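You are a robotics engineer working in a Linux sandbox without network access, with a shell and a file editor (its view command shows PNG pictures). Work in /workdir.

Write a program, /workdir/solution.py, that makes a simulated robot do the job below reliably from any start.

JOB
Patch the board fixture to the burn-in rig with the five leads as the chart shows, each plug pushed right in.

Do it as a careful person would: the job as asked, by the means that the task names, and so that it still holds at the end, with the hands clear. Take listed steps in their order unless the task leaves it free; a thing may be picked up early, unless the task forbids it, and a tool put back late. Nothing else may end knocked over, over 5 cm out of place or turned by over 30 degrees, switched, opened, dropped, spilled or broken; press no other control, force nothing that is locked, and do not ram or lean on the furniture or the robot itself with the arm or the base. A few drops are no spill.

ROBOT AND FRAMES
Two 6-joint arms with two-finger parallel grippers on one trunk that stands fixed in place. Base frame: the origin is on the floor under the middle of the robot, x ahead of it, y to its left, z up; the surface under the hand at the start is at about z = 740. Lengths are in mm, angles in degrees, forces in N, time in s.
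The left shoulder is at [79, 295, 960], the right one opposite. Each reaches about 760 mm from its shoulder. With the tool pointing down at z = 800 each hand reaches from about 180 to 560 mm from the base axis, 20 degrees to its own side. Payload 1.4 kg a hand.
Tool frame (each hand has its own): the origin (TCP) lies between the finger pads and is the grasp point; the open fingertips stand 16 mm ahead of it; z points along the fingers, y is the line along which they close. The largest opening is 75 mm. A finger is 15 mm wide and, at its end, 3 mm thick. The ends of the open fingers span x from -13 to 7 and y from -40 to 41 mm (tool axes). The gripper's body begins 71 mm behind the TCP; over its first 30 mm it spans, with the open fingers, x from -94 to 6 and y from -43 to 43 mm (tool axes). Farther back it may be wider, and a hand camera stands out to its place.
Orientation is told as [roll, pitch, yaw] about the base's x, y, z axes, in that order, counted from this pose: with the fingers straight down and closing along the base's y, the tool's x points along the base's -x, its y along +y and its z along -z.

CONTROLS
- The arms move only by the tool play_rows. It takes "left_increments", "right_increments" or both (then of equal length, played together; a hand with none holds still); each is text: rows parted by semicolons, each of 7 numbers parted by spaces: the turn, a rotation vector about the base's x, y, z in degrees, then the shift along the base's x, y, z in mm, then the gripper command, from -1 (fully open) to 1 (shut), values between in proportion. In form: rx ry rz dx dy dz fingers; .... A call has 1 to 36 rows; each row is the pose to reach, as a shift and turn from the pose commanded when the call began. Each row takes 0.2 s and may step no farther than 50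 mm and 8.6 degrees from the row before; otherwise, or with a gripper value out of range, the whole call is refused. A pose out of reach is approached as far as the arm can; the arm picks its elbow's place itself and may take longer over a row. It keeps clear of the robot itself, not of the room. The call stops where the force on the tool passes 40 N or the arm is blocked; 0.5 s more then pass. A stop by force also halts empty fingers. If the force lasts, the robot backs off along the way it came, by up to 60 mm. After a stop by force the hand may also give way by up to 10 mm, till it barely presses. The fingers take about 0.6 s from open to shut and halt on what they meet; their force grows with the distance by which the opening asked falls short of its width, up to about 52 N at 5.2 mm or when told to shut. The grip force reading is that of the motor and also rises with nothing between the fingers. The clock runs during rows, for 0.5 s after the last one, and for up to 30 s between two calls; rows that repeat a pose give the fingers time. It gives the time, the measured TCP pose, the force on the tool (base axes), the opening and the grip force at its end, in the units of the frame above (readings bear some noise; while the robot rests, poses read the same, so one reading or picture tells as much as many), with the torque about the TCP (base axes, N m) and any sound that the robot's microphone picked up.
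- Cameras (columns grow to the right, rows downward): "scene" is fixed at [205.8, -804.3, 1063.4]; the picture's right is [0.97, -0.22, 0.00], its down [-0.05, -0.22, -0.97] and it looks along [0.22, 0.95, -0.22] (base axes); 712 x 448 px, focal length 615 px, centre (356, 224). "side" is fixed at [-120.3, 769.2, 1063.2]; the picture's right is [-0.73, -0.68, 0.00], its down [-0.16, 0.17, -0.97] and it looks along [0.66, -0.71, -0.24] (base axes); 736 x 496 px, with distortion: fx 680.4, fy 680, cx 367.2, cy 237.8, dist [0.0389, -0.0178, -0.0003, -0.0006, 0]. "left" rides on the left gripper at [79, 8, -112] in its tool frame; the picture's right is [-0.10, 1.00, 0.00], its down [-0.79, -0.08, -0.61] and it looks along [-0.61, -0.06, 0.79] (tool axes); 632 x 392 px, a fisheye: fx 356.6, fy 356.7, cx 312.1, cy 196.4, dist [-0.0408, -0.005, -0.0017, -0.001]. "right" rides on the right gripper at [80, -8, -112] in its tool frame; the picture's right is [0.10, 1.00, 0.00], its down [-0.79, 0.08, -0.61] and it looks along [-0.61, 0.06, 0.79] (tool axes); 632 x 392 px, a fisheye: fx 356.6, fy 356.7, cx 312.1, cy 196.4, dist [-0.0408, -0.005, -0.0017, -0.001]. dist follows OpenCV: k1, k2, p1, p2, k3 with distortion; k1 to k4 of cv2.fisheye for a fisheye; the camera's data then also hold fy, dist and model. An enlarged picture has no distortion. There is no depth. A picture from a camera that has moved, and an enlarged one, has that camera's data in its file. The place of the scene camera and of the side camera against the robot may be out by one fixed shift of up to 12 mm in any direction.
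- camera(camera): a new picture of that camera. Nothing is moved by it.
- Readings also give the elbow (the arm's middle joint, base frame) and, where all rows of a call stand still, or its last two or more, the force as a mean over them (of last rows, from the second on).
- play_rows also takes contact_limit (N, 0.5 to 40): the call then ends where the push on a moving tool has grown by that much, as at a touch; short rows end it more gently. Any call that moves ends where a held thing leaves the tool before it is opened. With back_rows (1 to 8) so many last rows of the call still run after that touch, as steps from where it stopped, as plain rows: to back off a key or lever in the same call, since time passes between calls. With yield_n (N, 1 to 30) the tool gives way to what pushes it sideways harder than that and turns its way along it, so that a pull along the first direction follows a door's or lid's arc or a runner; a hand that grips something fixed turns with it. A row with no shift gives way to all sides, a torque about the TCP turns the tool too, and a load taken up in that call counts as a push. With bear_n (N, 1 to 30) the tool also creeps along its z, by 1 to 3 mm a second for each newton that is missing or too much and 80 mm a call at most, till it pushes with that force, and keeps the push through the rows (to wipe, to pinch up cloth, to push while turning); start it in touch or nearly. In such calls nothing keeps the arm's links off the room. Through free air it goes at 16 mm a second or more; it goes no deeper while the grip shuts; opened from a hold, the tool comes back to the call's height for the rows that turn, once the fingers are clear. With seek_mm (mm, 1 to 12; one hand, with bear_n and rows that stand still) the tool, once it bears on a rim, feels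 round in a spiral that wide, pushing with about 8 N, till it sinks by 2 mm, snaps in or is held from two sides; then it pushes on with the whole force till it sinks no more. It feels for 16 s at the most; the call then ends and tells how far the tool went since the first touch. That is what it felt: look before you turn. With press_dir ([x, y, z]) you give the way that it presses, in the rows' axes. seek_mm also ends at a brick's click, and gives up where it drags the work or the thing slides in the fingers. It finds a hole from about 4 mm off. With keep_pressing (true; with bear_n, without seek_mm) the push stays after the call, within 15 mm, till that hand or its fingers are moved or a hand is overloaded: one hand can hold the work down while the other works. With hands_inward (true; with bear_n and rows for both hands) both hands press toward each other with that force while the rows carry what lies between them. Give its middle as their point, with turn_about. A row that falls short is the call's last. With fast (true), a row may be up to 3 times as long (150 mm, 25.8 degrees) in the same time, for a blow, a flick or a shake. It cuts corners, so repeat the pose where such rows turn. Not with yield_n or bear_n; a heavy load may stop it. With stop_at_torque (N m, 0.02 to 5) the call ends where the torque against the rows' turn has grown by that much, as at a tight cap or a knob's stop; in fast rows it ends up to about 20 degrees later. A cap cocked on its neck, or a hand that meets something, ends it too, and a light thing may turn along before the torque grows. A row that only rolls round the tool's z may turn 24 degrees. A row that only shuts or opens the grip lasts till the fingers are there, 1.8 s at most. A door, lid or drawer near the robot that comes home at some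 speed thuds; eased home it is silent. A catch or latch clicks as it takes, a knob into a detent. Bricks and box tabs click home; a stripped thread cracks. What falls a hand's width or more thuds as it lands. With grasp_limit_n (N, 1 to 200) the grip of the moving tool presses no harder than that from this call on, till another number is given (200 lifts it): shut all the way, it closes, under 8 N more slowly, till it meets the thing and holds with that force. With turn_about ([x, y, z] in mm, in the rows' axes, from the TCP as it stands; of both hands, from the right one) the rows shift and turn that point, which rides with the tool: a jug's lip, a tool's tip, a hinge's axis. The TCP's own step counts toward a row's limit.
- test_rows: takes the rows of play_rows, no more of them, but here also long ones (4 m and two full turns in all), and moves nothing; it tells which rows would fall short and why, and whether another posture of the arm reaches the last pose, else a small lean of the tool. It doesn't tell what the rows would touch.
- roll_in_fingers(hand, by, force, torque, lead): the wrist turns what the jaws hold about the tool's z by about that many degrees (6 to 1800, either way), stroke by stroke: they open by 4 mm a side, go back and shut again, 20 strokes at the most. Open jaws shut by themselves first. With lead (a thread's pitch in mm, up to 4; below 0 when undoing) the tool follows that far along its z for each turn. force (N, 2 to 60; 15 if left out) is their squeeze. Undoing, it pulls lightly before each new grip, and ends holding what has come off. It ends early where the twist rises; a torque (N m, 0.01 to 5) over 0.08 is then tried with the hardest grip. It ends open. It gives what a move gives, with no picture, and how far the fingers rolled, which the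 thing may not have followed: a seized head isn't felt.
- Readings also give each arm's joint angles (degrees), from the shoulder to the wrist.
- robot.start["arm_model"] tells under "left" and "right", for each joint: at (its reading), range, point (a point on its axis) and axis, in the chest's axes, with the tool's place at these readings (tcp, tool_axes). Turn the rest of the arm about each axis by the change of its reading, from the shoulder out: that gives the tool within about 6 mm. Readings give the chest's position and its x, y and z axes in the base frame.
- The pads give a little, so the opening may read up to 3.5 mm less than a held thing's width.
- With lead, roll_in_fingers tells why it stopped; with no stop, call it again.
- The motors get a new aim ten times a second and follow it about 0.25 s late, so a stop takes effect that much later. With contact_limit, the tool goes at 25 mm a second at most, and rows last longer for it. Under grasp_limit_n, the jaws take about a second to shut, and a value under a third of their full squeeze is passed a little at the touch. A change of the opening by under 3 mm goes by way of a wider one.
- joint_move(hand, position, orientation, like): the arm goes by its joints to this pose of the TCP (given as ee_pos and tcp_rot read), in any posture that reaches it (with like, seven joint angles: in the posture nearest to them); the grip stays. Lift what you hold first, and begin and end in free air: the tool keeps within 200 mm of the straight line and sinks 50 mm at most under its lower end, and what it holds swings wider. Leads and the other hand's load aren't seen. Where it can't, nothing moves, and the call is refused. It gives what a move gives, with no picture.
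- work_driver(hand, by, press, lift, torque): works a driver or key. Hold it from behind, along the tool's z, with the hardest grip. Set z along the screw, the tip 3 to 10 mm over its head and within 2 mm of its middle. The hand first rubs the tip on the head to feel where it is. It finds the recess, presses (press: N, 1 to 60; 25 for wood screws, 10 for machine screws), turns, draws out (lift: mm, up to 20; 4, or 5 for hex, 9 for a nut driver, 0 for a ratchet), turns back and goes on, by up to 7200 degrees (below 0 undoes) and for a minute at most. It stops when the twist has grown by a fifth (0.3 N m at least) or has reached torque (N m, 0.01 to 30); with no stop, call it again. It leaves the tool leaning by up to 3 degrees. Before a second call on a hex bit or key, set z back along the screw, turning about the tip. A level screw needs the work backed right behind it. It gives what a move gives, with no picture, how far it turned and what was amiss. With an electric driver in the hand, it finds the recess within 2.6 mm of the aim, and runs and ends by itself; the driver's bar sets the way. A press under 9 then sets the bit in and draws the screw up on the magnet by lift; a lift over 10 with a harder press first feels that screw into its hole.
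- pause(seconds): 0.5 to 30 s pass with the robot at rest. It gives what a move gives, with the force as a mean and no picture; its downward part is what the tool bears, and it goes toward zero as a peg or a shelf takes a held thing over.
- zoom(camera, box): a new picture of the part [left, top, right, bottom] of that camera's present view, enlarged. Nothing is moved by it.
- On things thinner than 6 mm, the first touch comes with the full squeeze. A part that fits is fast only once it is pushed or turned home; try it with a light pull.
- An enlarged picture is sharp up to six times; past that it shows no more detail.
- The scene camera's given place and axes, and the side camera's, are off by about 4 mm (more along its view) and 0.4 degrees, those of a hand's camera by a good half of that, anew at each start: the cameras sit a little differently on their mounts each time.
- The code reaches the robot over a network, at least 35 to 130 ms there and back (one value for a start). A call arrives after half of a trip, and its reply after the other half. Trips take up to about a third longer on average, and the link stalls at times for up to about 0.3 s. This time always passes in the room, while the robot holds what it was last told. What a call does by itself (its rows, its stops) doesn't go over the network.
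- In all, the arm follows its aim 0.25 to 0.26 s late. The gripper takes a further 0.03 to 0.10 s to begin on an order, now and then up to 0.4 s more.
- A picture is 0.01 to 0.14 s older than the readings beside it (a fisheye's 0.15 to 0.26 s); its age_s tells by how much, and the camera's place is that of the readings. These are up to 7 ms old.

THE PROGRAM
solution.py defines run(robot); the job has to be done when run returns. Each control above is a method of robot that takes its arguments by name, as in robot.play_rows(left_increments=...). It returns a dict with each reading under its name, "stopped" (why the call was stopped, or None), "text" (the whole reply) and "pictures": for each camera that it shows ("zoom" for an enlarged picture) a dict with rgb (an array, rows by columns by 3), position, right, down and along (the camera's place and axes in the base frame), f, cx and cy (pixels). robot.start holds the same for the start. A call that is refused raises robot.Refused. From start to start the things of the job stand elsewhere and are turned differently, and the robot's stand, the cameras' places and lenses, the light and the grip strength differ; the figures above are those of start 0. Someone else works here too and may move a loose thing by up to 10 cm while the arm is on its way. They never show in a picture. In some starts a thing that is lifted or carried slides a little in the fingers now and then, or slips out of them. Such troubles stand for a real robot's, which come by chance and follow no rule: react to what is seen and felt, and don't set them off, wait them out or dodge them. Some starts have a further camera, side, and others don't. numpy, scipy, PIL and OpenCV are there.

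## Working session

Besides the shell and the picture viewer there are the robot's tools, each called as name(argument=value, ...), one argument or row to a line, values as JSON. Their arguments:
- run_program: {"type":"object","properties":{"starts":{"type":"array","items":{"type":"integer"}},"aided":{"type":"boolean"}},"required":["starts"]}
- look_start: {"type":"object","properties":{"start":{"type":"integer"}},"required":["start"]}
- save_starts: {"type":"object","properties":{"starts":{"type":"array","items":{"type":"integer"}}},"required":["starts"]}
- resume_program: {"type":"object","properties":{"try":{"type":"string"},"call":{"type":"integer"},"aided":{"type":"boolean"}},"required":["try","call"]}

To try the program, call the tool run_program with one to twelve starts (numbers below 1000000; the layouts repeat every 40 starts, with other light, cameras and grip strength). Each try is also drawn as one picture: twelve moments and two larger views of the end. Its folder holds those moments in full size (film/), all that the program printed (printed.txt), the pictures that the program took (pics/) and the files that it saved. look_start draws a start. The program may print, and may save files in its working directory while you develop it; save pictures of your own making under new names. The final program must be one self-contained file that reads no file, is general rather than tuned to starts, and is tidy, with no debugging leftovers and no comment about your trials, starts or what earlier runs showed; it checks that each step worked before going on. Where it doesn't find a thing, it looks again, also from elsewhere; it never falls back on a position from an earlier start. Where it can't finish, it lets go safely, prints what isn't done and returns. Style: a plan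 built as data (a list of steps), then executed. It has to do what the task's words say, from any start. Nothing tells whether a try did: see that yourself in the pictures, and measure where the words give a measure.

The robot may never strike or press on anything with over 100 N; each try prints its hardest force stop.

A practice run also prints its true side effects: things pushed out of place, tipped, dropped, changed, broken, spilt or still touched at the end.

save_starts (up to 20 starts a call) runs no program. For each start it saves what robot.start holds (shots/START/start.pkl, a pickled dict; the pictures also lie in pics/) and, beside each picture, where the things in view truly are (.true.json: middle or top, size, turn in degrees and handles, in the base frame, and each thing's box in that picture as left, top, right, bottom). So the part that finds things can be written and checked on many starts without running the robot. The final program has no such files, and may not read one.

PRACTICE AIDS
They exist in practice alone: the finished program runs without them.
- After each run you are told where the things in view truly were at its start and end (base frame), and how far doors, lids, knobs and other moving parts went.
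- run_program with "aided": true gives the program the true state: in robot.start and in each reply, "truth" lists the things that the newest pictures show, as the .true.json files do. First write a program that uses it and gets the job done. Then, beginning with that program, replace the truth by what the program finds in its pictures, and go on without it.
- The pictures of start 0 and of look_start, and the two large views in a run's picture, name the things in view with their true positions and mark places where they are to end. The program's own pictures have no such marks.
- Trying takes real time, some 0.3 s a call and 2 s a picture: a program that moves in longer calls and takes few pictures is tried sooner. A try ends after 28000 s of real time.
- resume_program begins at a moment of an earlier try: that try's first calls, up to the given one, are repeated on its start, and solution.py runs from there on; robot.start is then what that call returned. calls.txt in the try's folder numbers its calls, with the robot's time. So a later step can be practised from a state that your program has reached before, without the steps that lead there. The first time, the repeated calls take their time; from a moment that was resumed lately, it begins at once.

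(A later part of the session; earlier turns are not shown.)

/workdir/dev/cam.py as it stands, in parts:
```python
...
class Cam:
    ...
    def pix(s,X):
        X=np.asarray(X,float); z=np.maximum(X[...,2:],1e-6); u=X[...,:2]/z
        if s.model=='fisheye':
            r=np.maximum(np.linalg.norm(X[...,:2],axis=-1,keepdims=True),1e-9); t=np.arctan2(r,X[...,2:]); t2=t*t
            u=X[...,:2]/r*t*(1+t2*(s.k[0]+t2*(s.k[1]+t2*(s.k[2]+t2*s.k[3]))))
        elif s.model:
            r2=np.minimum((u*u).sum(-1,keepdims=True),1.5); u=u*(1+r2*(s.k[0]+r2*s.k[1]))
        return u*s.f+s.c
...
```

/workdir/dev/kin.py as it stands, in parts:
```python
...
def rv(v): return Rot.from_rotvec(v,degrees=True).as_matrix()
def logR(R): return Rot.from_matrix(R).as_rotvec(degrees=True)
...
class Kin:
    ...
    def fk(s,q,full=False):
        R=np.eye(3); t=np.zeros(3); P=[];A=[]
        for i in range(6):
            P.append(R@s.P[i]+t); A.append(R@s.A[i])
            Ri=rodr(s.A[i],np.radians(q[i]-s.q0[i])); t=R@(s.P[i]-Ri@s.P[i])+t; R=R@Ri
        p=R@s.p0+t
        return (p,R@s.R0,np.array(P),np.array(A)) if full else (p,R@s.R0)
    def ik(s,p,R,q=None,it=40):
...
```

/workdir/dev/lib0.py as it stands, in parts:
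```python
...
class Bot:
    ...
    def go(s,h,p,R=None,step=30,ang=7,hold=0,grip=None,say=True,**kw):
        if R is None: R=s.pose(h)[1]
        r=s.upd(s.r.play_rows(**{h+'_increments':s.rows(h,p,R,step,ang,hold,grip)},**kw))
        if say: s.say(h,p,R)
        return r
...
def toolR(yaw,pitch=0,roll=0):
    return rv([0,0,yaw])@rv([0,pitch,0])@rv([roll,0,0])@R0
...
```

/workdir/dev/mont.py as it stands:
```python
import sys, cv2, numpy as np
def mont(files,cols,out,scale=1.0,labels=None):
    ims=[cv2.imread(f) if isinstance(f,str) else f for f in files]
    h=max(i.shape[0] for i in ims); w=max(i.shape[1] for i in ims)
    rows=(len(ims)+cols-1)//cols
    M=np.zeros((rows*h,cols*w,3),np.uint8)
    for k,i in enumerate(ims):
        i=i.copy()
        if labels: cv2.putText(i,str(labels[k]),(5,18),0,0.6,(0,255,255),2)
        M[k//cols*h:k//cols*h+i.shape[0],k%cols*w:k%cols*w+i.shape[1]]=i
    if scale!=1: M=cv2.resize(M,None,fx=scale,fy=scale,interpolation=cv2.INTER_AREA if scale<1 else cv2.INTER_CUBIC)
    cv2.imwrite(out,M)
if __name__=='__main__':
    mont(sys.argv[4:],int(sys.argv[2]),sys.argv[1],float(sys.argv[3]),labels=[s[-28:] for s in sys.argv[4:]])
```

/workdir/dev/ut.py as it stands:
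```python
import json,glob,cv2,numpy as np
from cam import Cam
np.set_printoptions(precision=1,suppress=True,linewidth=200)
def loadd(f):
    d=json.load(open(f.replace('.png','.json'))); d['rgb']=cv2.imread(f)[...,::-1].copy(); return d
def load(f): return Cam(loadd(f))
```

```bash
cd /workdir/dev; sed -i 's/D=np.array(\[.55,1.0,-.9,1.1,1.0,.8\]).*/D=np.array([.45,0.75,-.95,1.1,-.85,.7])/' e4.py; python3 - <<'E'
import pickle
from kin import *
exec(open('lib0.py').read())
d=pickle.load(open('../shots/0/start.pkl','rb'))
for h,P,y in (('left',[500,170,880],-30),('right',[420,-170,880],10)):
    K=Kin(d,h);q=K.ik(np.array(P),toolR(y,-53))[0];p,R,PP,A=K.fk(q,True);print(np.cross(A,p-PP)*np.pi/180, np.linalg.norm(K.fk(q+4.4*np.array([.45,0.75,-.95,1.1,-.85,.7]))[0]-p),np.linalg.norm(logR(K.fk(q+4.4*np.array([.45,0.75,-.95,1.1,-.85,.7]))[1]@R.T)))
E
cd ..; cat dev/kin.py dev/lib0.py dev/e4.py > solution.py
```

```text
[[-2.3 -7.7 -0. ]
 [-1.4  0.3 -7.6]
 [-5.7  1.2 -6.3]
 [-3.1  0.7 -2.8]
 [ 1.   2.7 -0.3]
 [-0.4 -0.7  0. ]] 30.504457622136783 7.308285920768375
[[-2.3  6.3  0. ]
 [-1.3 -0.6 -6.3]
 [-5.5 -2.4 -6.2]
 [-2.9 -1.3 -2.8]
 [ 0.8 -2.8  0.3]
 [-0.1  0.8  0. ]] 28.867437254637576 6.552327369247651
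```

run_program(
  starts=[2,12],
)

```text
start 2: the program ran to its end; ended at 163 s after 50 calls; force stops 1, the hardest at 43 N; side effects: none; picture: runs/009_start2/film.png
truly, at the start (base frame, mm): red lead middle [291.0, -307.0, 743.0]; red plug middle [323.0, -208.0, 746.0], turned -45.0 degrees; red plug middle [279.0, -204.0, 746.0], turned -37.0 degrees; black lead middle [490.0, 273.0, 743.0]; black plug middle [525.0, 176.0, 746.0], turned -86.0 degrees; black plug middle [482.0, 170.0, 746.0], turned -76.0 degrees; yellow lead middle [285.0, 255.0, 743.0]; yellow plug middle [265.0, 153.0, 746.0], turned -89.0 degrees; yellow plug middle [224.0, 171.0, 746.0], turned -118.0 degrees; blue lead middle [400.0, 275.0, 743.0]; blue plug middle [425.0, 174.0, 746.0], turned -81.0 degrees; blue plug middle [381.0, 173.0, 746.0], turned -115.0 degrees; white lead middle [495.0, -377.0, 743.0]; white plug middle [485.0, -274.0, 746.0], turned -41.0 degrees; white plug middle [443.0, -287.0, 746.0], turned -37.0 degrees
truly, at the end (base frame, mm): red lead middle [291.0, -307.0, 743.0]; red plug middle [323.0, -208.0, 746.0], turned -45.0 degrees; red plug middle [279.0, -204.0, 746.0], turned -37.0 degrees; black lead middle [490.0, 273.0, 743.0]; black plug middle [525.0, 176.0, 746.0], turned -86.0 degrees; black plug middle [482.0, 170.0, 746.0], turned -76.0 degrees; yellow lead middle [285.0, 255.0, 743.0]; yellow plug middle [265.0, 153.0, 746.0], turned -89.0 degrees; yellow plug middle [224.0, 171.0, 746.0], turned -118.0 degrees; blue lead middle [400.0, 275.0, 743.0]; blue plug middle [425.0, 174.0, 746.0], turned -81.0 degrees; blue plug middle [381.0, 173.0, 746.0], turned -115.0 degrees; white lead middle [495.0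, -377.0, 743.0]; white plug middle [485.0, -274.0, 746.0], turned -41.0 degrees; white plug middle [443.0, -287.0, 746.0], turned -37.0 degrees; calculator middle [758.0, -450.0, 750.0], turned -100.0 degrees
7, -1.1, 4.7]
right_mean force: [-18.6, 5.1, 32.96]
right_wrist_torque: [0.03, 0.08, -0.03]
right_width: 0.0
right_grasp_force: 33.3
right_joint angles: [-28.6, 30.6, 0.0, 124.4, 5.9, 73.0, -11.8]
right_elbow: [195.9, -374.2, 1186.9]
left joints allow a turn about the tool's z of: [110.0, -130.0]
right joints allow a turn about the tool's z of: [130.0, -110.0]
chest position: [0.1, 0.2, 960.0]
chest axes: [[1.0, 0.0, 0.0001], [0.0, 1.0, -0.0001], [-0.0001, 0.0001, 1.0]]
stops so far: 2, the hardest at 43 N
stopped in row 9 (left hand): the force on the tool passed its limit at 43 N (the readings are from after the stop); the commanded pose is now the measured one
[5, 0, -20] [([395.4, 389.5, 760.4], [-10.5, -24.8, 14.8], [-17.73, -4.07, 33.31], [-0.03, 0.06, 0.01]), ([385.1, -432.1, 753.6], [12.7, -22.1, -16.4], [-18.6, 5.1, 32.96], [0.03, 0.08, -0.03])]
[-5, 0, -20] [([266.1, 362.4, 762.6], [-7.4, 4.8, 14.4], [1.84, 0.16, -1.32], [-0.04, -0.07, 0.05]), ([267.0, -402.3, 758.8], [9.5, 5.1, -15.7], [1.01, 0.08, 0.35], [-0.02, -0.03, -0.03])]
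[0, 0, -10] [([301.7, 372.4, 755.3], [-7.3, -4.0, 14.5], [-10.78, -1.66, 13.21], [0.0, 0.36, -0.03]), ([289.2, -410.7, 753.9], [9.7, -0.6, -16.2], [-12.84, 1.71, 13.09], [0.01, 0.31, 0.06])]
clock: 162.8
left_ee_pos: [304.9, 373.9, 756.2]
left_tcp_rot: [-7.7, -4.7, 15.1]
left_ft_force: [-0.2, -0.3, 2.7]
left_mean force: [-19.55, -3.51, 21.83]
left_wrist_torque: [-0.02, 0.07, -0.02]
left_width: 0.0
left_grasp_force: 0.8
left_joint angles: [-21.0, 24.8, 0.0, 132.0, 19.2, 81.9, -6.0]
left_elbow: [182.0, 347.1, 1200.1]
right_ee_pos: [376.5, -445.0, 767.5]
right_tcp_rot: [9.2, -20.8, -16.4]
right_ft_force: [-0.1, 0.9, -0.2]
right_mean force: [-17.45, 7.68, 3.79]
right_wrist_torque: [0.02, -0.11, -0.03]
right_width: 0.0
right_grasp_force: 33.2
right_joint angles: [-29.6, 27.8, 0.0, 123.8, 10.2, 76.4, -12.6]
right_elbow: [184.9, -370.9, 1194.0]
left joints allow a turn about the tool's z of: [120.0, -130.0]
right joints allow a turn about the tool's z of: [140.0, -110.0]
chest position: [0.2, -0.1, 960.1]
chest axes: [[1.0, -0.0001, 0.0], [0.0001, 1.0, 0.0001], [0.0, -0.0001, 1.0]]
stops so far: 3, the hardest at 43 N
stopped in row 7 (left hand): the arm was blocked (hand on something outside); the commanded pose is now the measured one
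[0, 0, 0] [([304.9, 373.9, 756.2], [-7.7, -4.7, 15.1], [-19.55, -3.51, 21.83], [-0.02, 0.07, -0.02]), ([376.5, -445.0, 767.5], [9.2, -20.8, -16.4], [-17.45, 7.68, 3.79], [0.02, -0.11, -0.03])]

start 12: the program ran to its end; ended at 163 s after 50 calls; force stops 1, the hardest at 41 N; side effects: none; picture: runs/009_start12/film.png
truly, at the start (base frame, mm): red lead middle [302.0, -260.0, 743.0]; red plug middle [304.0, -156.0, 746.0], turned -28.0 degrees; red plug middle [261.0, -165.0, 746.0], turned -21.0 degrees; black lead middle [523.0, 321.0, 743.0]; black plug middle [556.0, 223.0, 746.0], turned -87.0 degrees; black plug middle [512.0, 217.0, 746.0], turned -78.0 degrees; yellow lead middle [251.0, 289.0, 743.0]; yellow plug middle [311.0, 204.0, 746.0], turned -42.0 degrees; yellow plug middle [270.0, 187.0, 746.0], turned -71.0 degrees; blue lead middle [435.0, 302.0, 743.0]; blue plug middle [430.0, 198.0, 746.0], turned -98.0 degrees; blue plug middle [388.0, 210.0, 746.0], turned -132.0 degrees; white lead middle [385.0, -274.0, 743.0]; white plug middle [426.0, -179.0, 746.0], turned -70.0 degrees; white plug middle [383.0, -170.0, 746.0], turned -66.0 degrees
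truly, at the end (base frame, mm): red lead middle [302.0, -260.0, 743.0]; red plug middle [304.0, -156.0, 746.0], turned -28.0 degrees; red plug middle [261.0, -165.0, 746.0], turned -21.0 degrees; black lead middle [523.0, 321.0, 743.0]; black plug middle [556.0, 223.0, 746.0], turned -87.0 degrees; black plug middle [512.0, 217.0, 746.0], turned -78.0 degrees; yellow lead middle [251.0, 289.0, 743.0]; yellow plug middle [311.0, 204.0, 746.0], turned -42.0 degrees; yellow plug middle [270.0, 187.0, 746.0], turned -71.0 degrees; blue lead middle [435.0, 302.0, 743.0]; blue plug middle [430.0, 198.0, 746.0], turned -98.0 degrees; blue plug middle [388.0, 210.0, 746.0], turned -132.0 degrees; white lead middle [385.0, -274.0, 743.0]; white plug middle [426.0, -179.0, 746.0], turned -70.0 degrees; white plug middle [383.0, -170.0, 746.0], turned -66.0 degrees
e: [-0.6, 0.5, 5.1]
right_mean force: [-18.73, 6.42, 33.38]
right_wrist_torque: [0.02, 0.07, -0.01]
right_width: 0.0
right_grasp_force: 37.9
right_joint angles: [-28.2, 30.0, 0.0, 124.4, 4.8, 74.4, -12.7]
right_elbow: [194.0, -372.1, 1189.0]
left joints allow a turn about the tool's z of: [110.0, -130.0]
right joints allow a turn about the tool's z of: [140.0, -110.0]
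chest position: [-0.2, -0.1, 960.0]
chest axes: [[1.0, 0.0, 0.0002], [0.0, 1.0, -0.0001], [-0.0002, 0.0001, 1.0]]
stops so far: 2, the hardest at 41 N
stopped in row 8 (left hand): the force on the tool passed its limit at 41 N (the readings are from after the stop); the commanded pose is now the measured one
[5, 0, -20] [([391.8, 388.7, 762.8], [-10.7, -23.9, 15.0], [-18.36, -4.52, 34.34], [-0.03, 0.07, 0.0]), ([390.8, -436.6, 757.0], [10.6, -23.7, -14.8], [-18.73, 6.42, 33.38], [0.02, 0.07, -0.01])]
[-5, 0, -20] [([262.8, 361.8, 765.3], [-7.2, 5.3, 14.8], [2.09, 0.38, -1.34], [-0.05, -0.01, 0.07]), ([271.2, -403.9, 760.8], [8.3, 4.0, -14.4], [1.07, -0.18, -0.86], [-0.02, -0.04, 0.01])]
[0, 0, -10] [([304.9, 373.8, 756.7], [-7.3, -5.1, 14.7], [-10.24, -1.94, 10.7], [0.0, 0.34, -0.03]), ([292.5, -412.2, 756.1], [8.2, -1.5, -14.8], [-12.55, 2.57, 11.99], [0.01, 0.31, 0.08])]
clock: 163.4
left_ee_pos: [305.5, 374.4, 757.4]
left_tcp_rot: [-7.7, -5.2, 15.1]
left_ft_force: [-0.2, 1.1, 4.0]
left_mean force: [-18.62, -3.66, 17.11]
left_wrist_torque: [-0.02, 0.06, -0.01]
left_width: 0.0
left_grasp_force: 0.0
left_joint angles: [-21.1, 24.4, 0.0, 132.3, 18.9, 81.8, -6.1]
left_elbow: [181.0, 346.1, 1200.0]
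right_ee_pos: [301.0, -414.4, 757.1]
right_tcp_rot: [9.0, -3.4, -16.0]
right_ft_force: [1.2, 0.0, 3.6]
right_mean force: [-20.07, 5.59, 19.15]
right_wrist_torque: [0.03, 0.03, -0.04]
right_width: 0.0
right_grasp_force: 38.6
right_joint angles: [-29.2, 28.1, 0.0, 126.5, 24.2, 80.5, -13.4]
right_elbow: [186.0, -370.0, 1193.1]
left joints allow a turn about the tool's z of: [120.0, -130.0]
right joints allow a turn about the tool's z of: [140.0, -110.0]
chest position: [0.1, -0.1, 960.1]
chest axes: [[1.0, 0.0, 0.0001], [0.0, 1.0, 0.0], [-0.0001, 0.0, 1.0]]
stops so far: 3, the hardest at 41 N
stopped in row 7 (right hand): the arm was blocked (hand on something outside); the commanded pose is now the measured one
[0, 0, 0] [([305.5, 374.4, 757.4], [-7.7, -5.2, 15.1], [-18.62, -3.66, 17.11], [-0.02, 0.06, -0.01]), ([301.0, -414.4, 757.1], [9.0, -3.4, -16.0], [-20.07, 5.59, 19.15], [0.03, 0.03, -0.04])]
```

```bash
cd /workdir/dev; cat > an4.py <<'E'
import pickle,glob,sys
from kin import *
np.set_printoptions(precision=2,suppress=True,linewidth=200)
for f in sorted(glob.glob(f'../runs/{sys.argv[1]}*/log.pkl')):
  _,st,log=pickle.load(open(f,'rb'))
  for h in ('left','right'):
    K=Kin(st,h)
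    for t in 'abc':
        L=[l for l in log if l[2]==t]
        qc=np.array([l[0][h] for l in L]); q=np.array([l[1][h+'_joint angles'] for l in L])[:,Kin.J]
        d=np.array([np.array(l[1][h+'_ee_pos'])-K.fk(l[0][h])[0] for l in L])
        print(h,t,(qc-q).mean(0),(qc-q).std(0),d.mean(0),d.std(0))
    L=[l for l in log if l[2]=='p']
    qc=np.array([l[0][h] for l in L]); q=np.array([l[1][h+'_joint angles'] for l in L])[:,Kin.J]; tau=[]
    for l,qq in zip(L,q):
        p,R,P,A=K.fk(qq,True); tau.append(np.cross(A,p-P)@np.array(l[1][h+'_mean force'])/1000+A@np.array(l[1][h+'_wrist_torque']))
    tau=np.array(tau); e=np.radians(qc-q)
    print('K',np.array([-np.polyfit(e[:,j],tau[:,j],1)[0] for j in range(6)]))
E
python3 an4.py 009; cat ../runs/009_start2/printed.txt
```

```text
left a [-0.12 -0.22  0.19 -0.1  -0.08 -0.14] [0.24 0.34 0.16 0.35 0.27 0.21] [ 0.15 -0.75 -0.89] [1.72 2.14 3.53]
left b [-0.06 -0.24 -0.14 -0.03 -0.07 -0.06] [0.1  0.29 0.15 0.13 0.1  0.07] [-1.55  0.13 -2.87] [0.78 0.65 2.21]
left c [-0.13 -0.24  0.02 -0.1  -0.08 -0.11] [0.12 0.23 0.17 0.21 0.19 0.15] [-0.97 -0.6  -2.27] [1.19 0.98 1.65]
K [ 78.64 -28.17  73.16   7.08   6.39  -0.02]
right a [-0.   -0.34  0.12 -0.37  0.02 -0.16] [0.09 0.34 0.31 0.3  0.16 0.16] [-0.68  0.1  -2.53] [1.83 1.37 2.72]
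right b [ 0.02 -0.03 -0.09 -0.26  0.   -0.01] [0.06 0.11 0.12 0.12 0.11 0.13] [-1.12 -0.42 -1.55] [0.52 0.34 0.97]
right c [-0.03 -0.26  0.1  -0.31  0.08 -0.07] [0.08 0.23 0.19 0.21 0.15 0.13] [-0.69  0.39 -2.09] [1.   0.83 1.93]
K [79.86 -3.77 75.05  7.75  8.3   5.59]
left a [-0.02  0.13  0.07 -0.26  0.02 -0.09] [0.22 0.35 0.17 0.42 0.27 0.24] [-0.35  0.01  0.58] [2.06 2.05 3.57]
left b [-0.04 -0.25 -0.28  0.05 -0.08  0.02] [0.04 0.28 0.2  0.13 0.09 0.11] [-2.04  0.69 -3.86] [0.81 0.31 1.67]
left c [-0.06 -0.23 -0.   -0.19 -0.   -0.02] [0.11 0.24 0.15 0.3  0.23 0.19] [-1.18  0.   -2.42] [0.74 0.99 1.79]
K [ 80.41 -19.43  71.83   7.33   6.24  -0.41]
right a [ 0.11 -0.37  0.1  -0.3   0.24 -0.1 ] [0.11 0.26 0.18 0.32 0.29 0.26] [-0.73  0.05 -2.59] [1.44 1.08 2.5 ]
right b [ 0.14 -0.07 -0.2  -0.27  0.19  0.02] [0.1  0.14 0.13 0.14 0.12 0.07] [-1.92 -0.86 -2.56] [0.4  0.56 1.  ]
right c [ 0.14 -0.22  0.04 -0.3   0.21 -0.02] [0.07 0.2  0.15 0.27 0.22 0.21] [-0.84 -0.31 -2.07] [1.01 0.96 1.72]
K [63.6  -1.78 77.91  8.09  7.64  6.62]
[0, 0, -2] [([431.8, 427.3, 760.3], [-0.2, -34.7, 9.1], [-2.24, -1.16, 9.69], [-0.02, 0.11, -0.06]), ([428.9, -480.7, 754.4], [-0.3, -34.4, -10.3], [0.04, 0.18, 2.85], [0.01, 0.02, -0.05])]
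[0, 0, -5] [([431.0, 427.5, 759.7], [-0.3, -34.6, 9.2], [-1.34, -1.49, 12.09], [-0.02, 0.09, 0.04]), ([428.5, -480.2, 753.7], [-0.2, -34.2, -10.4], [0.98, -0.17, 4.93], [-0.02, -0.05, -0.04])]
[0, 0, -10] [([428.4, 427.6, 757.7], [-0.3, -33.9, 9.4], [0.13, -1.23, 14.66], [0.03, -0.05, -0.03]), ([425.7, -479.4, 752.3], [0.0, -33.6, -10.7], [3.13, -0.71, 7.78], [-0.03, -0.08, -0.01])]
clock: 145.3
left_ee_pos: [432.1, 427.0, 760.8]
left_tcp_rot: [-0.6, -34.3, 9.4]
left_ft_force: [-1.0, -0.1, 5.4]
left_mean force: [3.16, -0.11, 16.35]
left_wrist_torque: [0.02, 0.0, -0.02]
left_width: 0.0
left_grasp_force: 38.8
left_joint angles: [-20.7, 29.3, 0.0, 129.0, -12.1, 83.1, -9.4]
left_elbow: [200.0, 353.2, 1190.0]
right_ee_pos: [428.9, -480.6, 754.4]
right_tcp_rot: [-0.1, -33.6, -10.4]
right_ft_force: [-0.4, -0.8, 2.6]
right_mean force: [4.32, -1.28, 10.84]
right_wrist_torque: [0.02, -0.04, 0.03]
right_width: 0.0
right_grasp_force: 33.7
right_joint angles: [-28.5, 33.4, 0.0, 123.1, -8.8, 80.2, -15.2]
right_elbow: [204.9, -379.0, 1180.1]
left joints allow a turn about the tool's z of: [110.0, -130.0]
right joints allow a turn about the tool's z of: [140.0, -100.0]
chest position: [-0.1, -0.1, 960.1]
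chest axes: [[1.0, 0.0, 0.0002], [0.0, 1.0, 0.0], [-0.0002, 0.0, 1.0]]
stops so far: 1
stopped in row 7 (left hand): the arm was blocked (hand on something outside); the commanded pose is now the measured one
[0, 0, -15] [([432.1, 427.0, 760.8], [-0.6, -34.3, 9.4], [3.16, -0.11, 16.35], [0.02, 0.0, -0.02]), ([428.9, -480.6, 754.4], [-0.1, -33.6, -10.4], [4.32, -1.28, 10.84], [0.02, -0.04, 0.03])]
[0, 0, -20] [([417.4, 422.6, 760.8], [-1.0, -30.9, 9.8], [3.64, 1.18, 0.73], [-0.01, -0.1, -0.02]), ([414.0, -473.7, 754.8], [0.9, -30.2, -11.1], [3.43, -1.82, 0.64], [-0.04, -0.05, -0.01])]
[0, 5, -20] [([416.8, 427.9, 760.5], [1.9, -30.9, 5.7], [0.68, -6.78, 8.36], [-0.21, 0.05, 0.02]), ([385.6, -430.4, 754.7], [11.4, -21.5, -17.1], [2.38, -2.41, 0.03], [-0.01, 0.04, 0.03])]
[0, -5, -20] [([393.2, 387.9, 760.4], [-10.7, -23.9, 15.6], [2.9, 2.32, 0.43], [0.11, -0.07, 0.03]), ([383.9, -437.4, 752.5], [8.4, -22.2, -11.8], [-8.53, 12.85, 25.8], [0.25, 0.08, -0.05])]
clock: 154.6
left_ee_pos: [395.4, 389.5, 760.4]
left_tcp_rot: [-10.5, -24.8, 14.8]
left_ft_force: [0.4, 0.0, 0.6]
left_mean force: [-17.73, -4.07, 33.31]
left_wrist_torque: [-0.03, 0.06, 0.01]
left_width: 0.0
left_grasp_force: 0.0
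left_joint angles: [-20.5, 26.5, 0.0, 130.1, -0.4, 77.1, -5.3]
left_elbow: [188.8, 347.9, 1196.1]
right_ee_pos: [385.1, -432.1, 753.6]
right_tcp_rot: [12.7, -22.1, -16.4]
right_ft_force: [-1.7, -1.1, 4.7]
right_mean force: [-18.6, 5.1, 32.96]
right_wrist_torque: [0.03, 0.08, -0.03]
right_width: 0.0
right_grasp_force: 33.3
right_joint angles: [-28.6, 30.6, 0.0, 124.4, 5.9, 73.0, -11.8]
right_elbow: [195.9, -374.2, 1186.9]
left joints allow a turn about the tool's z of: [110.0, -130.0]
right joints allow a turn about the tool's z of: [130.0, -110.0]
chest position: [0.1, 0.2, 960.0]
chest axes: [[1.0, 0.0, 0.0001], [0.0, 1.0, -0.0001], [-0.0001, 0.0001, 1.0]]
stops so far: 2, the hardest at 43 N
stopped in row 9 (left hand): the force on the tool passed its limit at 43 N (the readings are from after the stop); the commanded pose is now the measured one
[5, 0, -20] [([395.4, 389.5, 760.4], [-10.5, -24.8, 14.8], [-17.73, -4.07, 33.31], [-0.03, 0.06, 0.01]), ([385.1, -432.1, 753.6], [12.7, -22.1, -16.4], [-18.6, 5.1, 32.96], [0.03, 0.08, -0.03])]
[-5, 0, -20] [([266.1, 362.4, 762.6], [-7.4, 4.8, 14.4], [1.84, 0.16, -1.32], [-0.04, -0.07, 0.05]), ([267.0, -402.3, 758.8], [9.5, 5.1, -15.7], [1.01, 0.08, 0.35], [-0.02, -0.03, -0.03])]
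[0, 0, -10] [([301.7, 372.4, 755.3], [-7.3, -4.0, 14.5], [-10.78, -1.66, 13.21], [0.0, 0.36, -0.03]), ([289.2, -410.7, 753.9], [9.7, -0.6, -16.2], [-12.84, 1.71, 13.09], [0.01, 0.31, 0.06])]
clock: 162.8
left_ee_pos: [304.9, 373.9, 756.2]
left_tcp_rot: [-7.7, -4.7, 15.1]
left_ft_force: [-0.2, -0.3, 2.7]
left_mean force: [-19.55, -3.51, 21.83]
left_wrist_torque: [-0.02, 0.07, -0.02]
left_width: 0.0
left_grasp_force: 0.8
left_joint angles: [-21.0, 24.8, 0.0, 132.0, 19.2, 81.9, -6.0]
left_elbow: [182.0, 347.1, 1200.1]
right_ee_pos: [376.5, -445.0, 767.5]
right_tcp_rot: [9.2, -20.8, -16.4]
right_ft_force: [-0.1, 0.9, -0.2]
right_mean force: [-17.45, 7.68, 3.79]
right_wrist_torque: [0.02, -0.11, -0.03]
right_width: 0.0
right_grasp_force: 33.2
right_joint angles: [-29.6, 27.8, 0.0, 123.8, 10.2, 76.4, -12.6]
right_elbow: [184.9, -370.9, 1194.0]
left joints allow a turn about the tool's z of: [120.0, -130.0]
right joints allow a turn about the tool's z of: [140.0, -110.0]
chest position: [0.2, -0.1, 960.1]
chest axes: [[1.0, -0.0001, 0.0], [0.0001, 1.0, 0.0001], [0.0, -0.0001, 1.0]]
stops so far: 3, the hardest at 43 N
stopped in row 7 (left hand): the arm was blocked (hand on something outside); the commanded pose is now the measured one
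[0, 0, 0] [([304.9, 373.9, 756.2], [-7.7, -4.7, 15.1], [-19.55, -3.51, 21.83], [-0.02, 0.07, -0.02]), ([376.5, -445.0, 767.5], [9.2, -20.8, -16.4], [-17.45, 7.68, 3.79], [0.02, -0.11, -0.03])]
```

```bash
cd /workdir/dev; cat > e5.py <<'E'
import pickle
def run(robot):
    b=Bot(robot); b.grip={'left':1,'right':1}
    b.go('right',[250,-250,1000])
    b.go('left',[470,70,900],toolR(-10,-5))
    robot.camera(camera='left')
    robot.zoom(camera='left',box=[120,0,340,130]);robot.zoom(camera='left',box=[290,0,510,130])
    b.go('left',[540,80,900],toolR(-10,-25))
    robot.camera(camera='left')
    robot.zoom(camera='left',box=[120,0,340,130]);robot.zoom(camera='left',box=[290,0,510,130])
    b.go('left',[400,70,960],toolR(-10,-5))
    robot.camera(camera='left')
    robot.zoom(camera='left',box=[170,0,450,150])
    b.go('left',[330,100,1000],toolR(-10,-25))
    robot.camera(camera='left')
    robot.zoom(camera='left',box=[170,0,450,150])
E
cd ..; cat dev/kin.py dev/lib0.py dev/e5.py > solution.py
```

```text
(no output)
```

run_program(
  starts=[0],
)

```text
start 0: the program ran to its end; ended at 9 s after 15 calls; force stops 0; side effects: none; picture: runs/010_start0/film.png
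truly, at the start (base frame, mm): red lead middle [262.0, -232.0, 743.0]; red plug middle [327.0, -152.0, 746.0], turned -66.0 degrees; red plug middle [288.0, -132.0, 746.0], turned -58.0 degrees; black lead middle [560.0, 399.0, 743.0]; black plug middle [537.0, 298.0, 746.0], turned -119.0 degrees; black plug middle [497.0, 317.0, 746.0], turned -109.0 degrees; yellow lead middle [214.0, 323.0, 743.0]; yellow plug middle [278.0, 242.0, 746.0], turned -52.0 degrees; yellow plug middle [238.0, 222.0, 746.0], turned -113.0 degrees; blue lead middle [415.0, 331.0, 743.0]; blue plug middle [410.0, 228.0, 746.0], turned -99.0 degrees; blue plug middle [367.0, 239.0, 746.0], turned -132.0 degrees; white lead middle [466.0, -233.0, 743.0]; white plug middle [530.0, -151.0, 746.0], turned -85.0 degrees; white plug middle [491.0, -132.0, 746.0], turned -81.0 degrees
truly, at the end (base frame, mm): red lead middle [262.0, -232.0, 743.0]; red plug middle [327.0, -152.0, 746.0], turned -66.0 degrees; red plug middle [288.0, -132.0, 746.0], turned -58.0 degrees; black lead middle [560.0, 399.0, 743.0]; black plug middle [537.0, 298.0, 746.0], turned -119.0 degrees; black plug middle [497.0, 317.0, 746.0], turned -109.0 degrees; yellow lead middle [214.0, 323.0, 743.0]; yellow plug middle [278.0, 242.0, 746.0], turned -52.0 degrees; yellow plug middle [238.0, 222.0, 746.0], turned -113.0 degrees; blue lead middle [415.0, 331.0, 743.0]; blue plug middle [410.0, 228.0, 746.0], turned -99.0 degrees; blue plug middle [367.0, 239.0, 746.0], turned -132.0 degrees; white lead middle [466.0, -233.0, 743.0]; white plug middle [530.0, -151.0, 746.0], turned -85.0 degrees; white plug middle [491.0, -132.0, 746.0], turned -81.0 degrees; patch chart middle [714.0, 32.0, 873.0], turned -77.0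 degrees
t 2.2 right pos [ 252.  -247.7 1002. ] err [2.  2.3 2. ] [-0.4 -0.4 -2. ] F [2.8, 0.4, 1.3] w 0.0 39.2 q [12.7, -7.2, 0.0, 106.2, 80.3, 90.6, 13.8] None []
t 4.3 left pos [477.3  69.9 902.9] err [ 7.3 -0.1  2.9] [-1.5 -1.5 -0. ] F [-2.6, 1.5, -1.3] w 0.0 40.4 q [27.6, 56.9, 0.0, 37.1, 79.2, 90.9, 17.6] None []
t 5.7 left pos [522.4  81.5 886.9] err [-17.6   1.5 -13.1] [1.9 5.4 0.6] F [4.9, -3.3, 0.0] w 0.0 39.9 q [26.1, 50.5, 0.0, 53.1, 58.1, 96.3, 15.4] None []
t 7.4 left pos [419.9  67.6 959.8] err [19.9 -2.4 -0.2] [-0.4 -4.7 -0.8] F [2.1, -1.1, 0.3] w 0.0 40.5 q [32.3, 37.8, 0.0, 57.9, 75.4, 94.0, 21.1] None []
t 9.0 left pos [ 319.3  103.  1011.8] err [-10.7   3.   11.8] [-0.2  1.9 -0.1] F [2.1, -1.8, 1.4] w 0.0 40.0 q [39.1, 1.2, 0.0, 96.4, 61.6, 100.5, 27.2] None []
```

```bash
cd /workdir; d=$(ls -d runs/*|tail -1); cd $d/pics;  python3 ../../../dev/mont.py ../../../dev/m1.png 4 0.8 $(ls *.png | tail -n +5)
```

```text
(no output)
```

View /workdir/dev/m1.png

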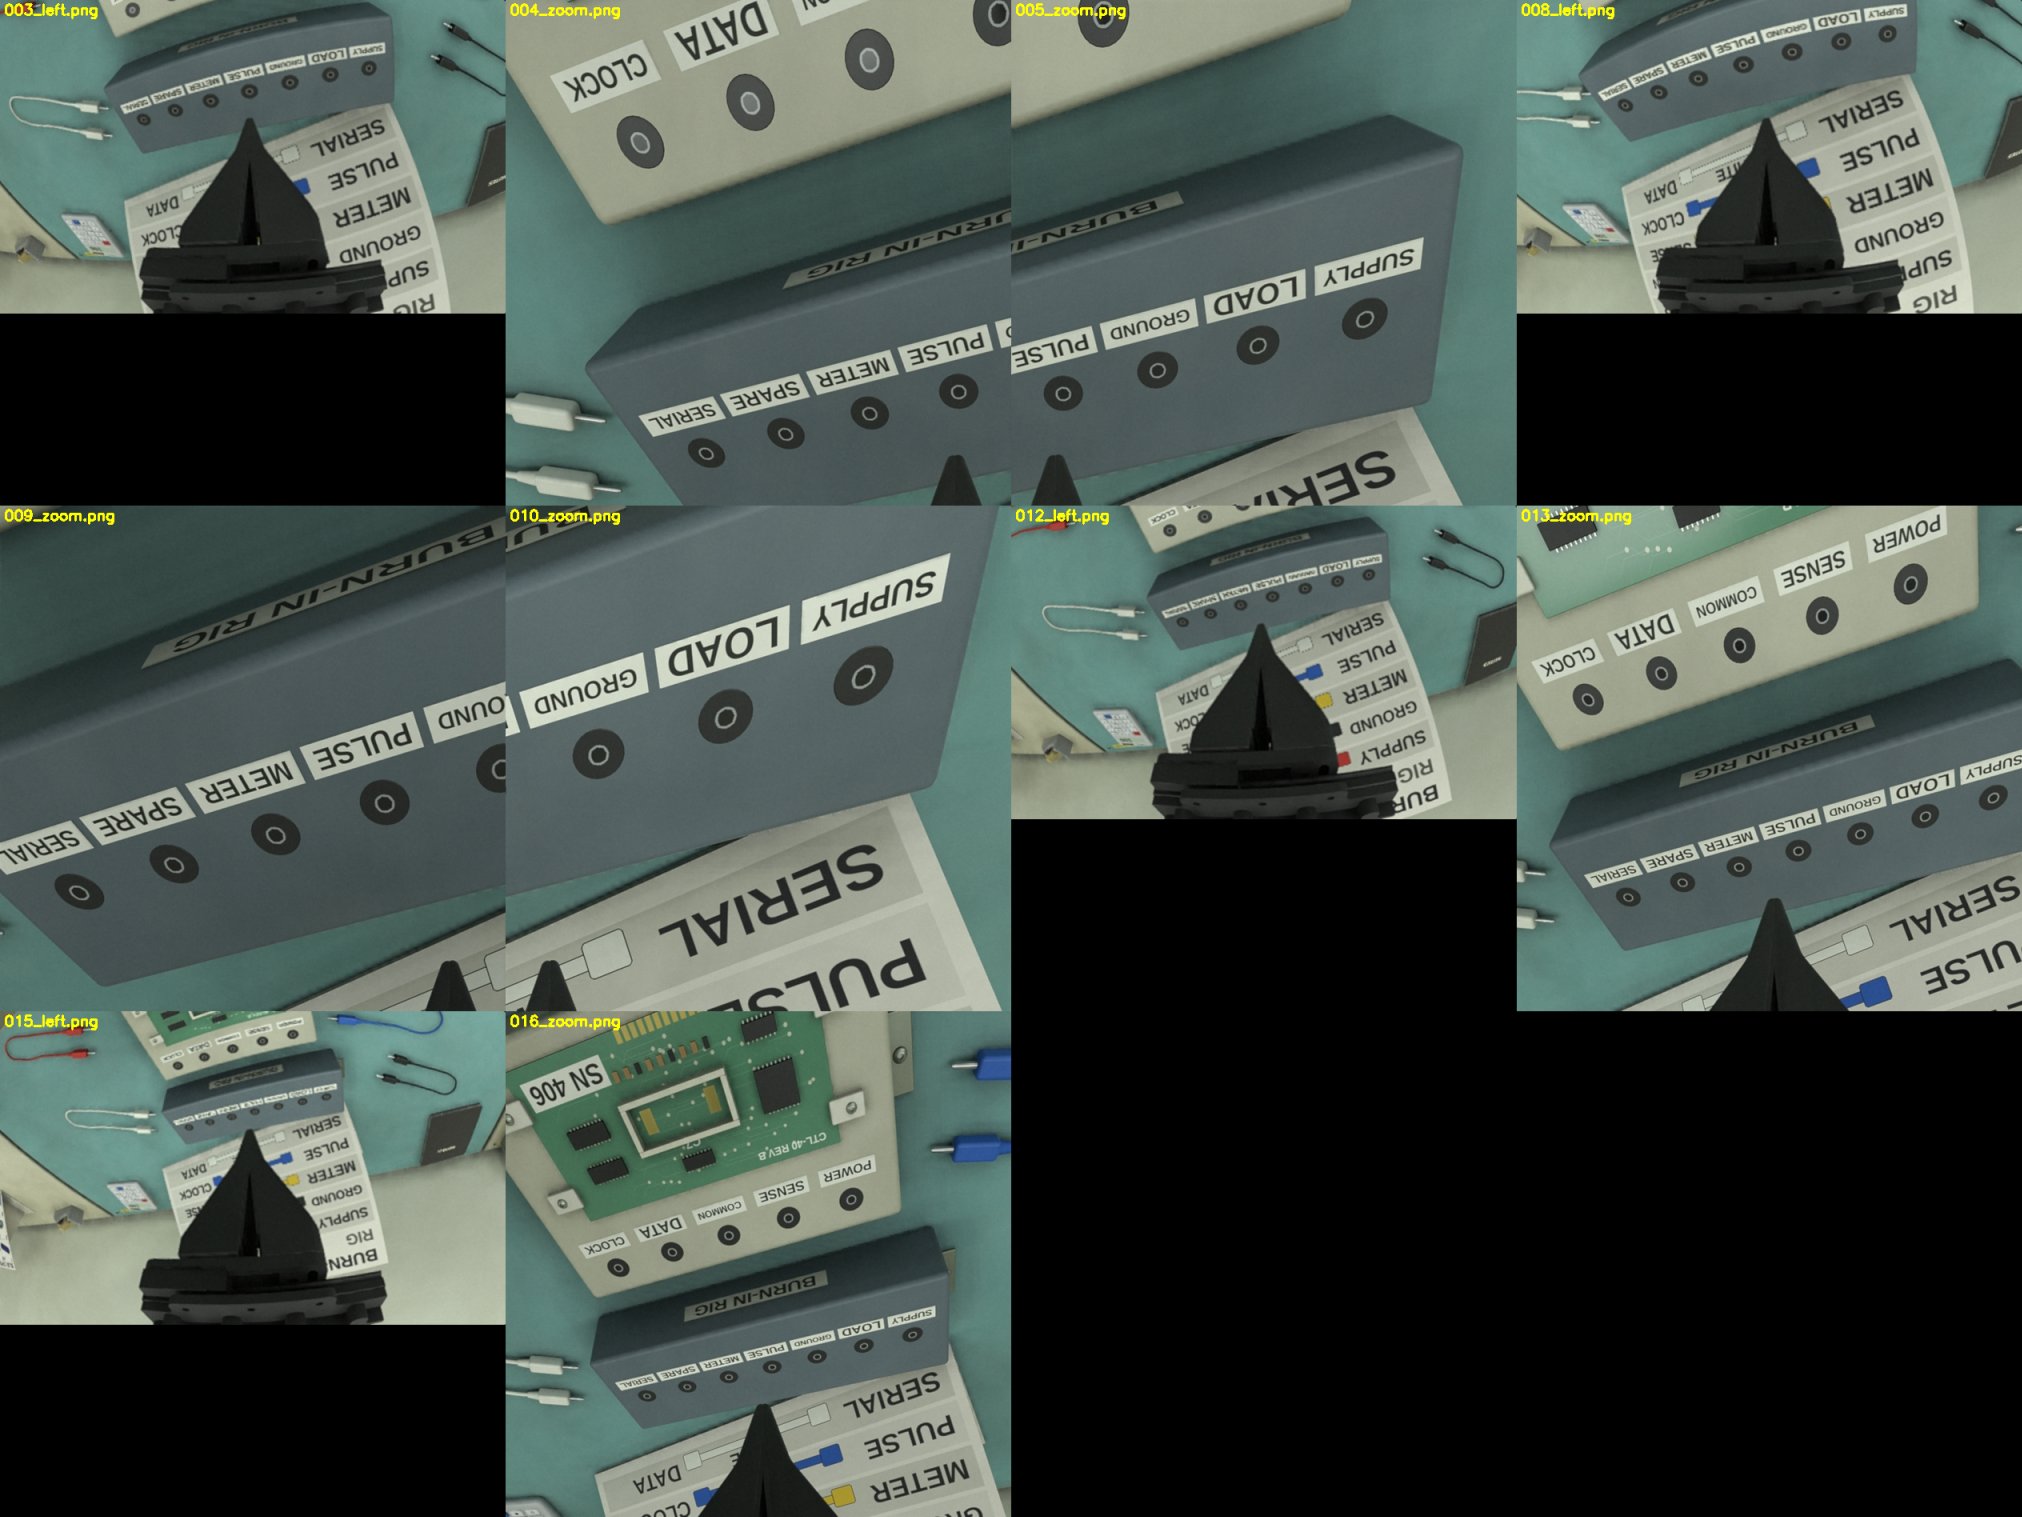

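```bash
cd /workdir/dev; cat > ba0.py <<'E'
from ut import *
from kin import *
from scipy.optimize import least_squares
from scipy.ndimage import map_coordinates as mc, gaussian_filter as gf
p='../runs/010_start0/pics/'
s=1/0.8
G={'004':{('f',0):(640-506,141),('f',1):(750-506,102),('f',2):(869-506,59),('r',0):(706-506,452),('r',1):(785-506,433),('r',2):(869-506,412),('r',3):(958-506,391)},
'009':{('r',0):(79,891-506),('r',1):(174,864-506),('r',2):(275,834-506),('r',3):(384,802-506)},
'010':{('r',4):(598-506,754-506),('r',5):(725-506,716-506),('r',6):(863-506,676-506)},
'013':{**{('f',k):(u-1517,v-506) for k,(u,v) in enumerate([(1587,699),(1661,673),(1739,645),(1822,615),(1910,583)])},**{('r',k):(u-1517,v-506) for k,(u,v) in enumerate([(1628,897),(1682,882),(1739,867),(1798,851),(1860,834),(1925,816),(1993,798)])}},
'016':{**{('f',k):(u-506,v-1011) for k,(u,v) in enumerate([(618,1267),(672,1251),(728,1235),(788,1217),(851,1198)])},**{('r',k):(u-506,v-1011) for k,(u,v) in enumerate([(647,1395),(687,1386),(729,1377),(772,1366),(817,1356),(863,1345),(912,1334)])}}}
names=list(G); cams=[load(p+n+'_zoom.png') for n in names]
gray=[gf(cv2.cvtColor(c.rgb,cv2.COLOR_RGB2GRAY).astype(float),0.6) for c in cams]
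# x: rig x,y,z,yaw,pitch | rd, flw,flh,foff, rlw,rlh,roff | cams
x0=np.r_[503.8,67.6,795,0,36, 7.2, 33,11,17, 33,10,17,np.zeros(6*len(cams))]
def W(x,b,P):
    P=np.asarray(P,float); P=np.c_[P,np.zeros(len(P))]
    return P+[402.5,67.9,771] if b=='f' else P@rv([0,0,x[3]]).T+x[:3]
def pr(x,c,X):
    y=x[12+6*c:18+6*c]; C=cams[c]; return C.pix((X-C.p-y[3:])@(rv(y[:3])@C.R))
vk=lambda x,b,k:(k-2)*40 if b=='f' else (k-3)*x[4]
def prior(x): return np.r_[(x[12:].reshape(-1,6)/[4,4,4,10,10,10]).ravel(),(x[:12]-x0[:12])/10]
def res0(x): return np.r_[np.concatenate([(pr(x,c,W(x,b,[[0,vk(x,b,k)]]))[0]-np.array(uv)*s) for c,n in enumerate(names) for (b,k),uv in G[n].items()]),prior(x),(x[5:12]-x0[5:12])]
x=least_squares(res0,x0).x
def model(x,b,k):
    v=vk(x,b,k); t=np.arange(24)*np.pi/12; N=[np.c_[np.cos(t),np.sin(t)]]; P=[N[0]*x[5]+[0,v]]; S=[np.ones(24)]
    w,h,o=x[6:9] if b=='f' else x[9:12]
    for sg in (1,-1):
        P.append(np.c_[np.full(10,-o+sg*h/2),v+np.linspace(-.45,.45,10)*w]); N.append(np.tile([sg,0],(10,1))); S.append(-np.ones(10))
        P.append(np.c_[-o+np.linspace(-.4,.4,5)*h,np.full(5,v+sg*w/2)]); N.append(np.tile([0,sg],(5,1))); S.append(-np.ones(5))
    return np.vstack(P),np.vstack(N),np.concatenate(S)
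for rad in (2.5,1.5,.8,.5):
    ob=[]
    for c,n in enumerate(names):
        for b,k in G[n]:
            P,N,S=model(x,b,k); t=np.linspace(-rad,rad,61)
            uv=pr(x,c,W(x,b,(P[:,None]+N[:,None]*t[:,None]).reshape(-1,2))).reshape(len(P),-1,2)
            pf=mc(gray[c],[uv[...,1]-.5,uv[...,0]-.5],order=3,mode='nearest'); g=np.gradient(pf,axis=1)*S[:,None]
            # outermost strong edge for labels
            i=g.argmax(1); q=uv[np.arange(len(P)),i]; ok=(i>0)&(i<60)&(q.min(1)>2)&(q.max(1)<630)
            T=pr(x,c,W(x,b,P+.1*N[:,::-1]*[1,-1]))-uv[:,30]; nn=T[:,::-1]*[1,-1]; nn/=np.linalg.norm(nn,axis=1)[:,None]
            ob.append((c,b,k,q,nn,ok))
    def res(x): return np.r_[np.concatenate([(((pr(x,c,W(x,b,model(x,b,k)[0]))-q)*nn).sum(1))[ok]/.3 for c,b,k,q,nn,ok in ob]),prior(x)]
    r=least_squares(res,x,loss='cauchy'); x=r.x; np.set_printoptions(precision=2); print(x[:12],np.median(np.abs(r.fun))*.3)
print(x[12:].reshape(-1,6))
ims=[]
for c,b in ((4,'f'),(4,'r')):
    us,vs=np.meshgrid(np.arange(-150 if b=='f' else -60,50,.25),np.arange(-160,160,.25),indexing='ij')
    uv=pr(x,c,W(x,b,np.c_[us.ravel(),vs.ravel()])).reshape(*us.shape,2).astype(np.float32)-.5
    im=cv2.remap(cams[c].rgb[...,::-1],uv[...,0],uv[...,1],2).copy()
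    for u in range(-150,50,10):
        y=int((u-us[0,0])*4); cv2.line(im,(0,y),(12,y),(0,255,255)); cv2.putText(im,str(u),(14,y+4),0,.35,(0,255,255))
    for v in range(-160,160,10):
        y=int((v+160)*4); cv2.line(im,(y,0),(y,12),(0,255,255)); cv2.putText(im,str(v),(y-10,22),0,.33,(0,255,255))
    ims.append(im)
cv2.imwrite('m1.png',np.vstack(ims))
# ring radius
for c,b,k in ((2,'r',5),(2,'r',4),(0,'f',1)):
    t=np.arange(48)*np.pi/24; rr=np.arange(0,4,.2)
    uv=pr(x,c,W(x,b,(np.c_[np.cos(t),np.sin(t)][None]*rr[:,None,None]+[0,vk(x,b,k)]).reshape(-1,2)))
    print(mc(gray[c],[uv[:,1]-.5,uv[:,0]-.5],order=1).reshape(len(rr),-1).mean(1).round())
E
python3 ba0.py
```

```text
[504.02  67.93 796.6    0.01  35.97   7.43  33.02  10.06  18.    33.08  10.16  17.95] 0.10364599193890889
[504.04  67.92 796.63   0.01  35.98   7.46  33.03  10.05  18.    33.08  10.17  17.96] 0.07866792886080548
[504.04  67.92 796.62   0.    35.98   7.46  33.03  10.05  18.    33.08  10.16  17.96] 0.08743204764192775
[504.04  67.92 796.63   0.    35.98   7.46  33.03  10.05  18.    33.08  10.16  17.96] 0.08148072755498624
[[ -0.35   0.25  -0.22  -2.29   6.39   4.81]
 [  1.06   4.87  -1.02 -12.94   2.56   6.17]
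 [  1.     4.5   -0.86 -11.53   2.67   6.8 ]
 [  0.18  -0.68  -0.67   6.28   3.35  -5.97]
 [  1.1    1.62  -1.08  -6.12   5.3   -0.71]]
[ 45.  45.  44.  44.  44.  44.  44.  44.  44.  48.  62.  90. 119. 133. 124.  97.  71.  57.  52.  51.]
[ 41.  41.  41.  41.  41.  41.  41.  41.  41.  45.  60.  90. 121. 135. 126.  98.  71.  55.  50.  50.]
[116. 117. 117. 116. 116. 116. 116. 116. 116. 117. 122. 137. 155. 163. 153. 123.  93.  79.  76.  76.]
```

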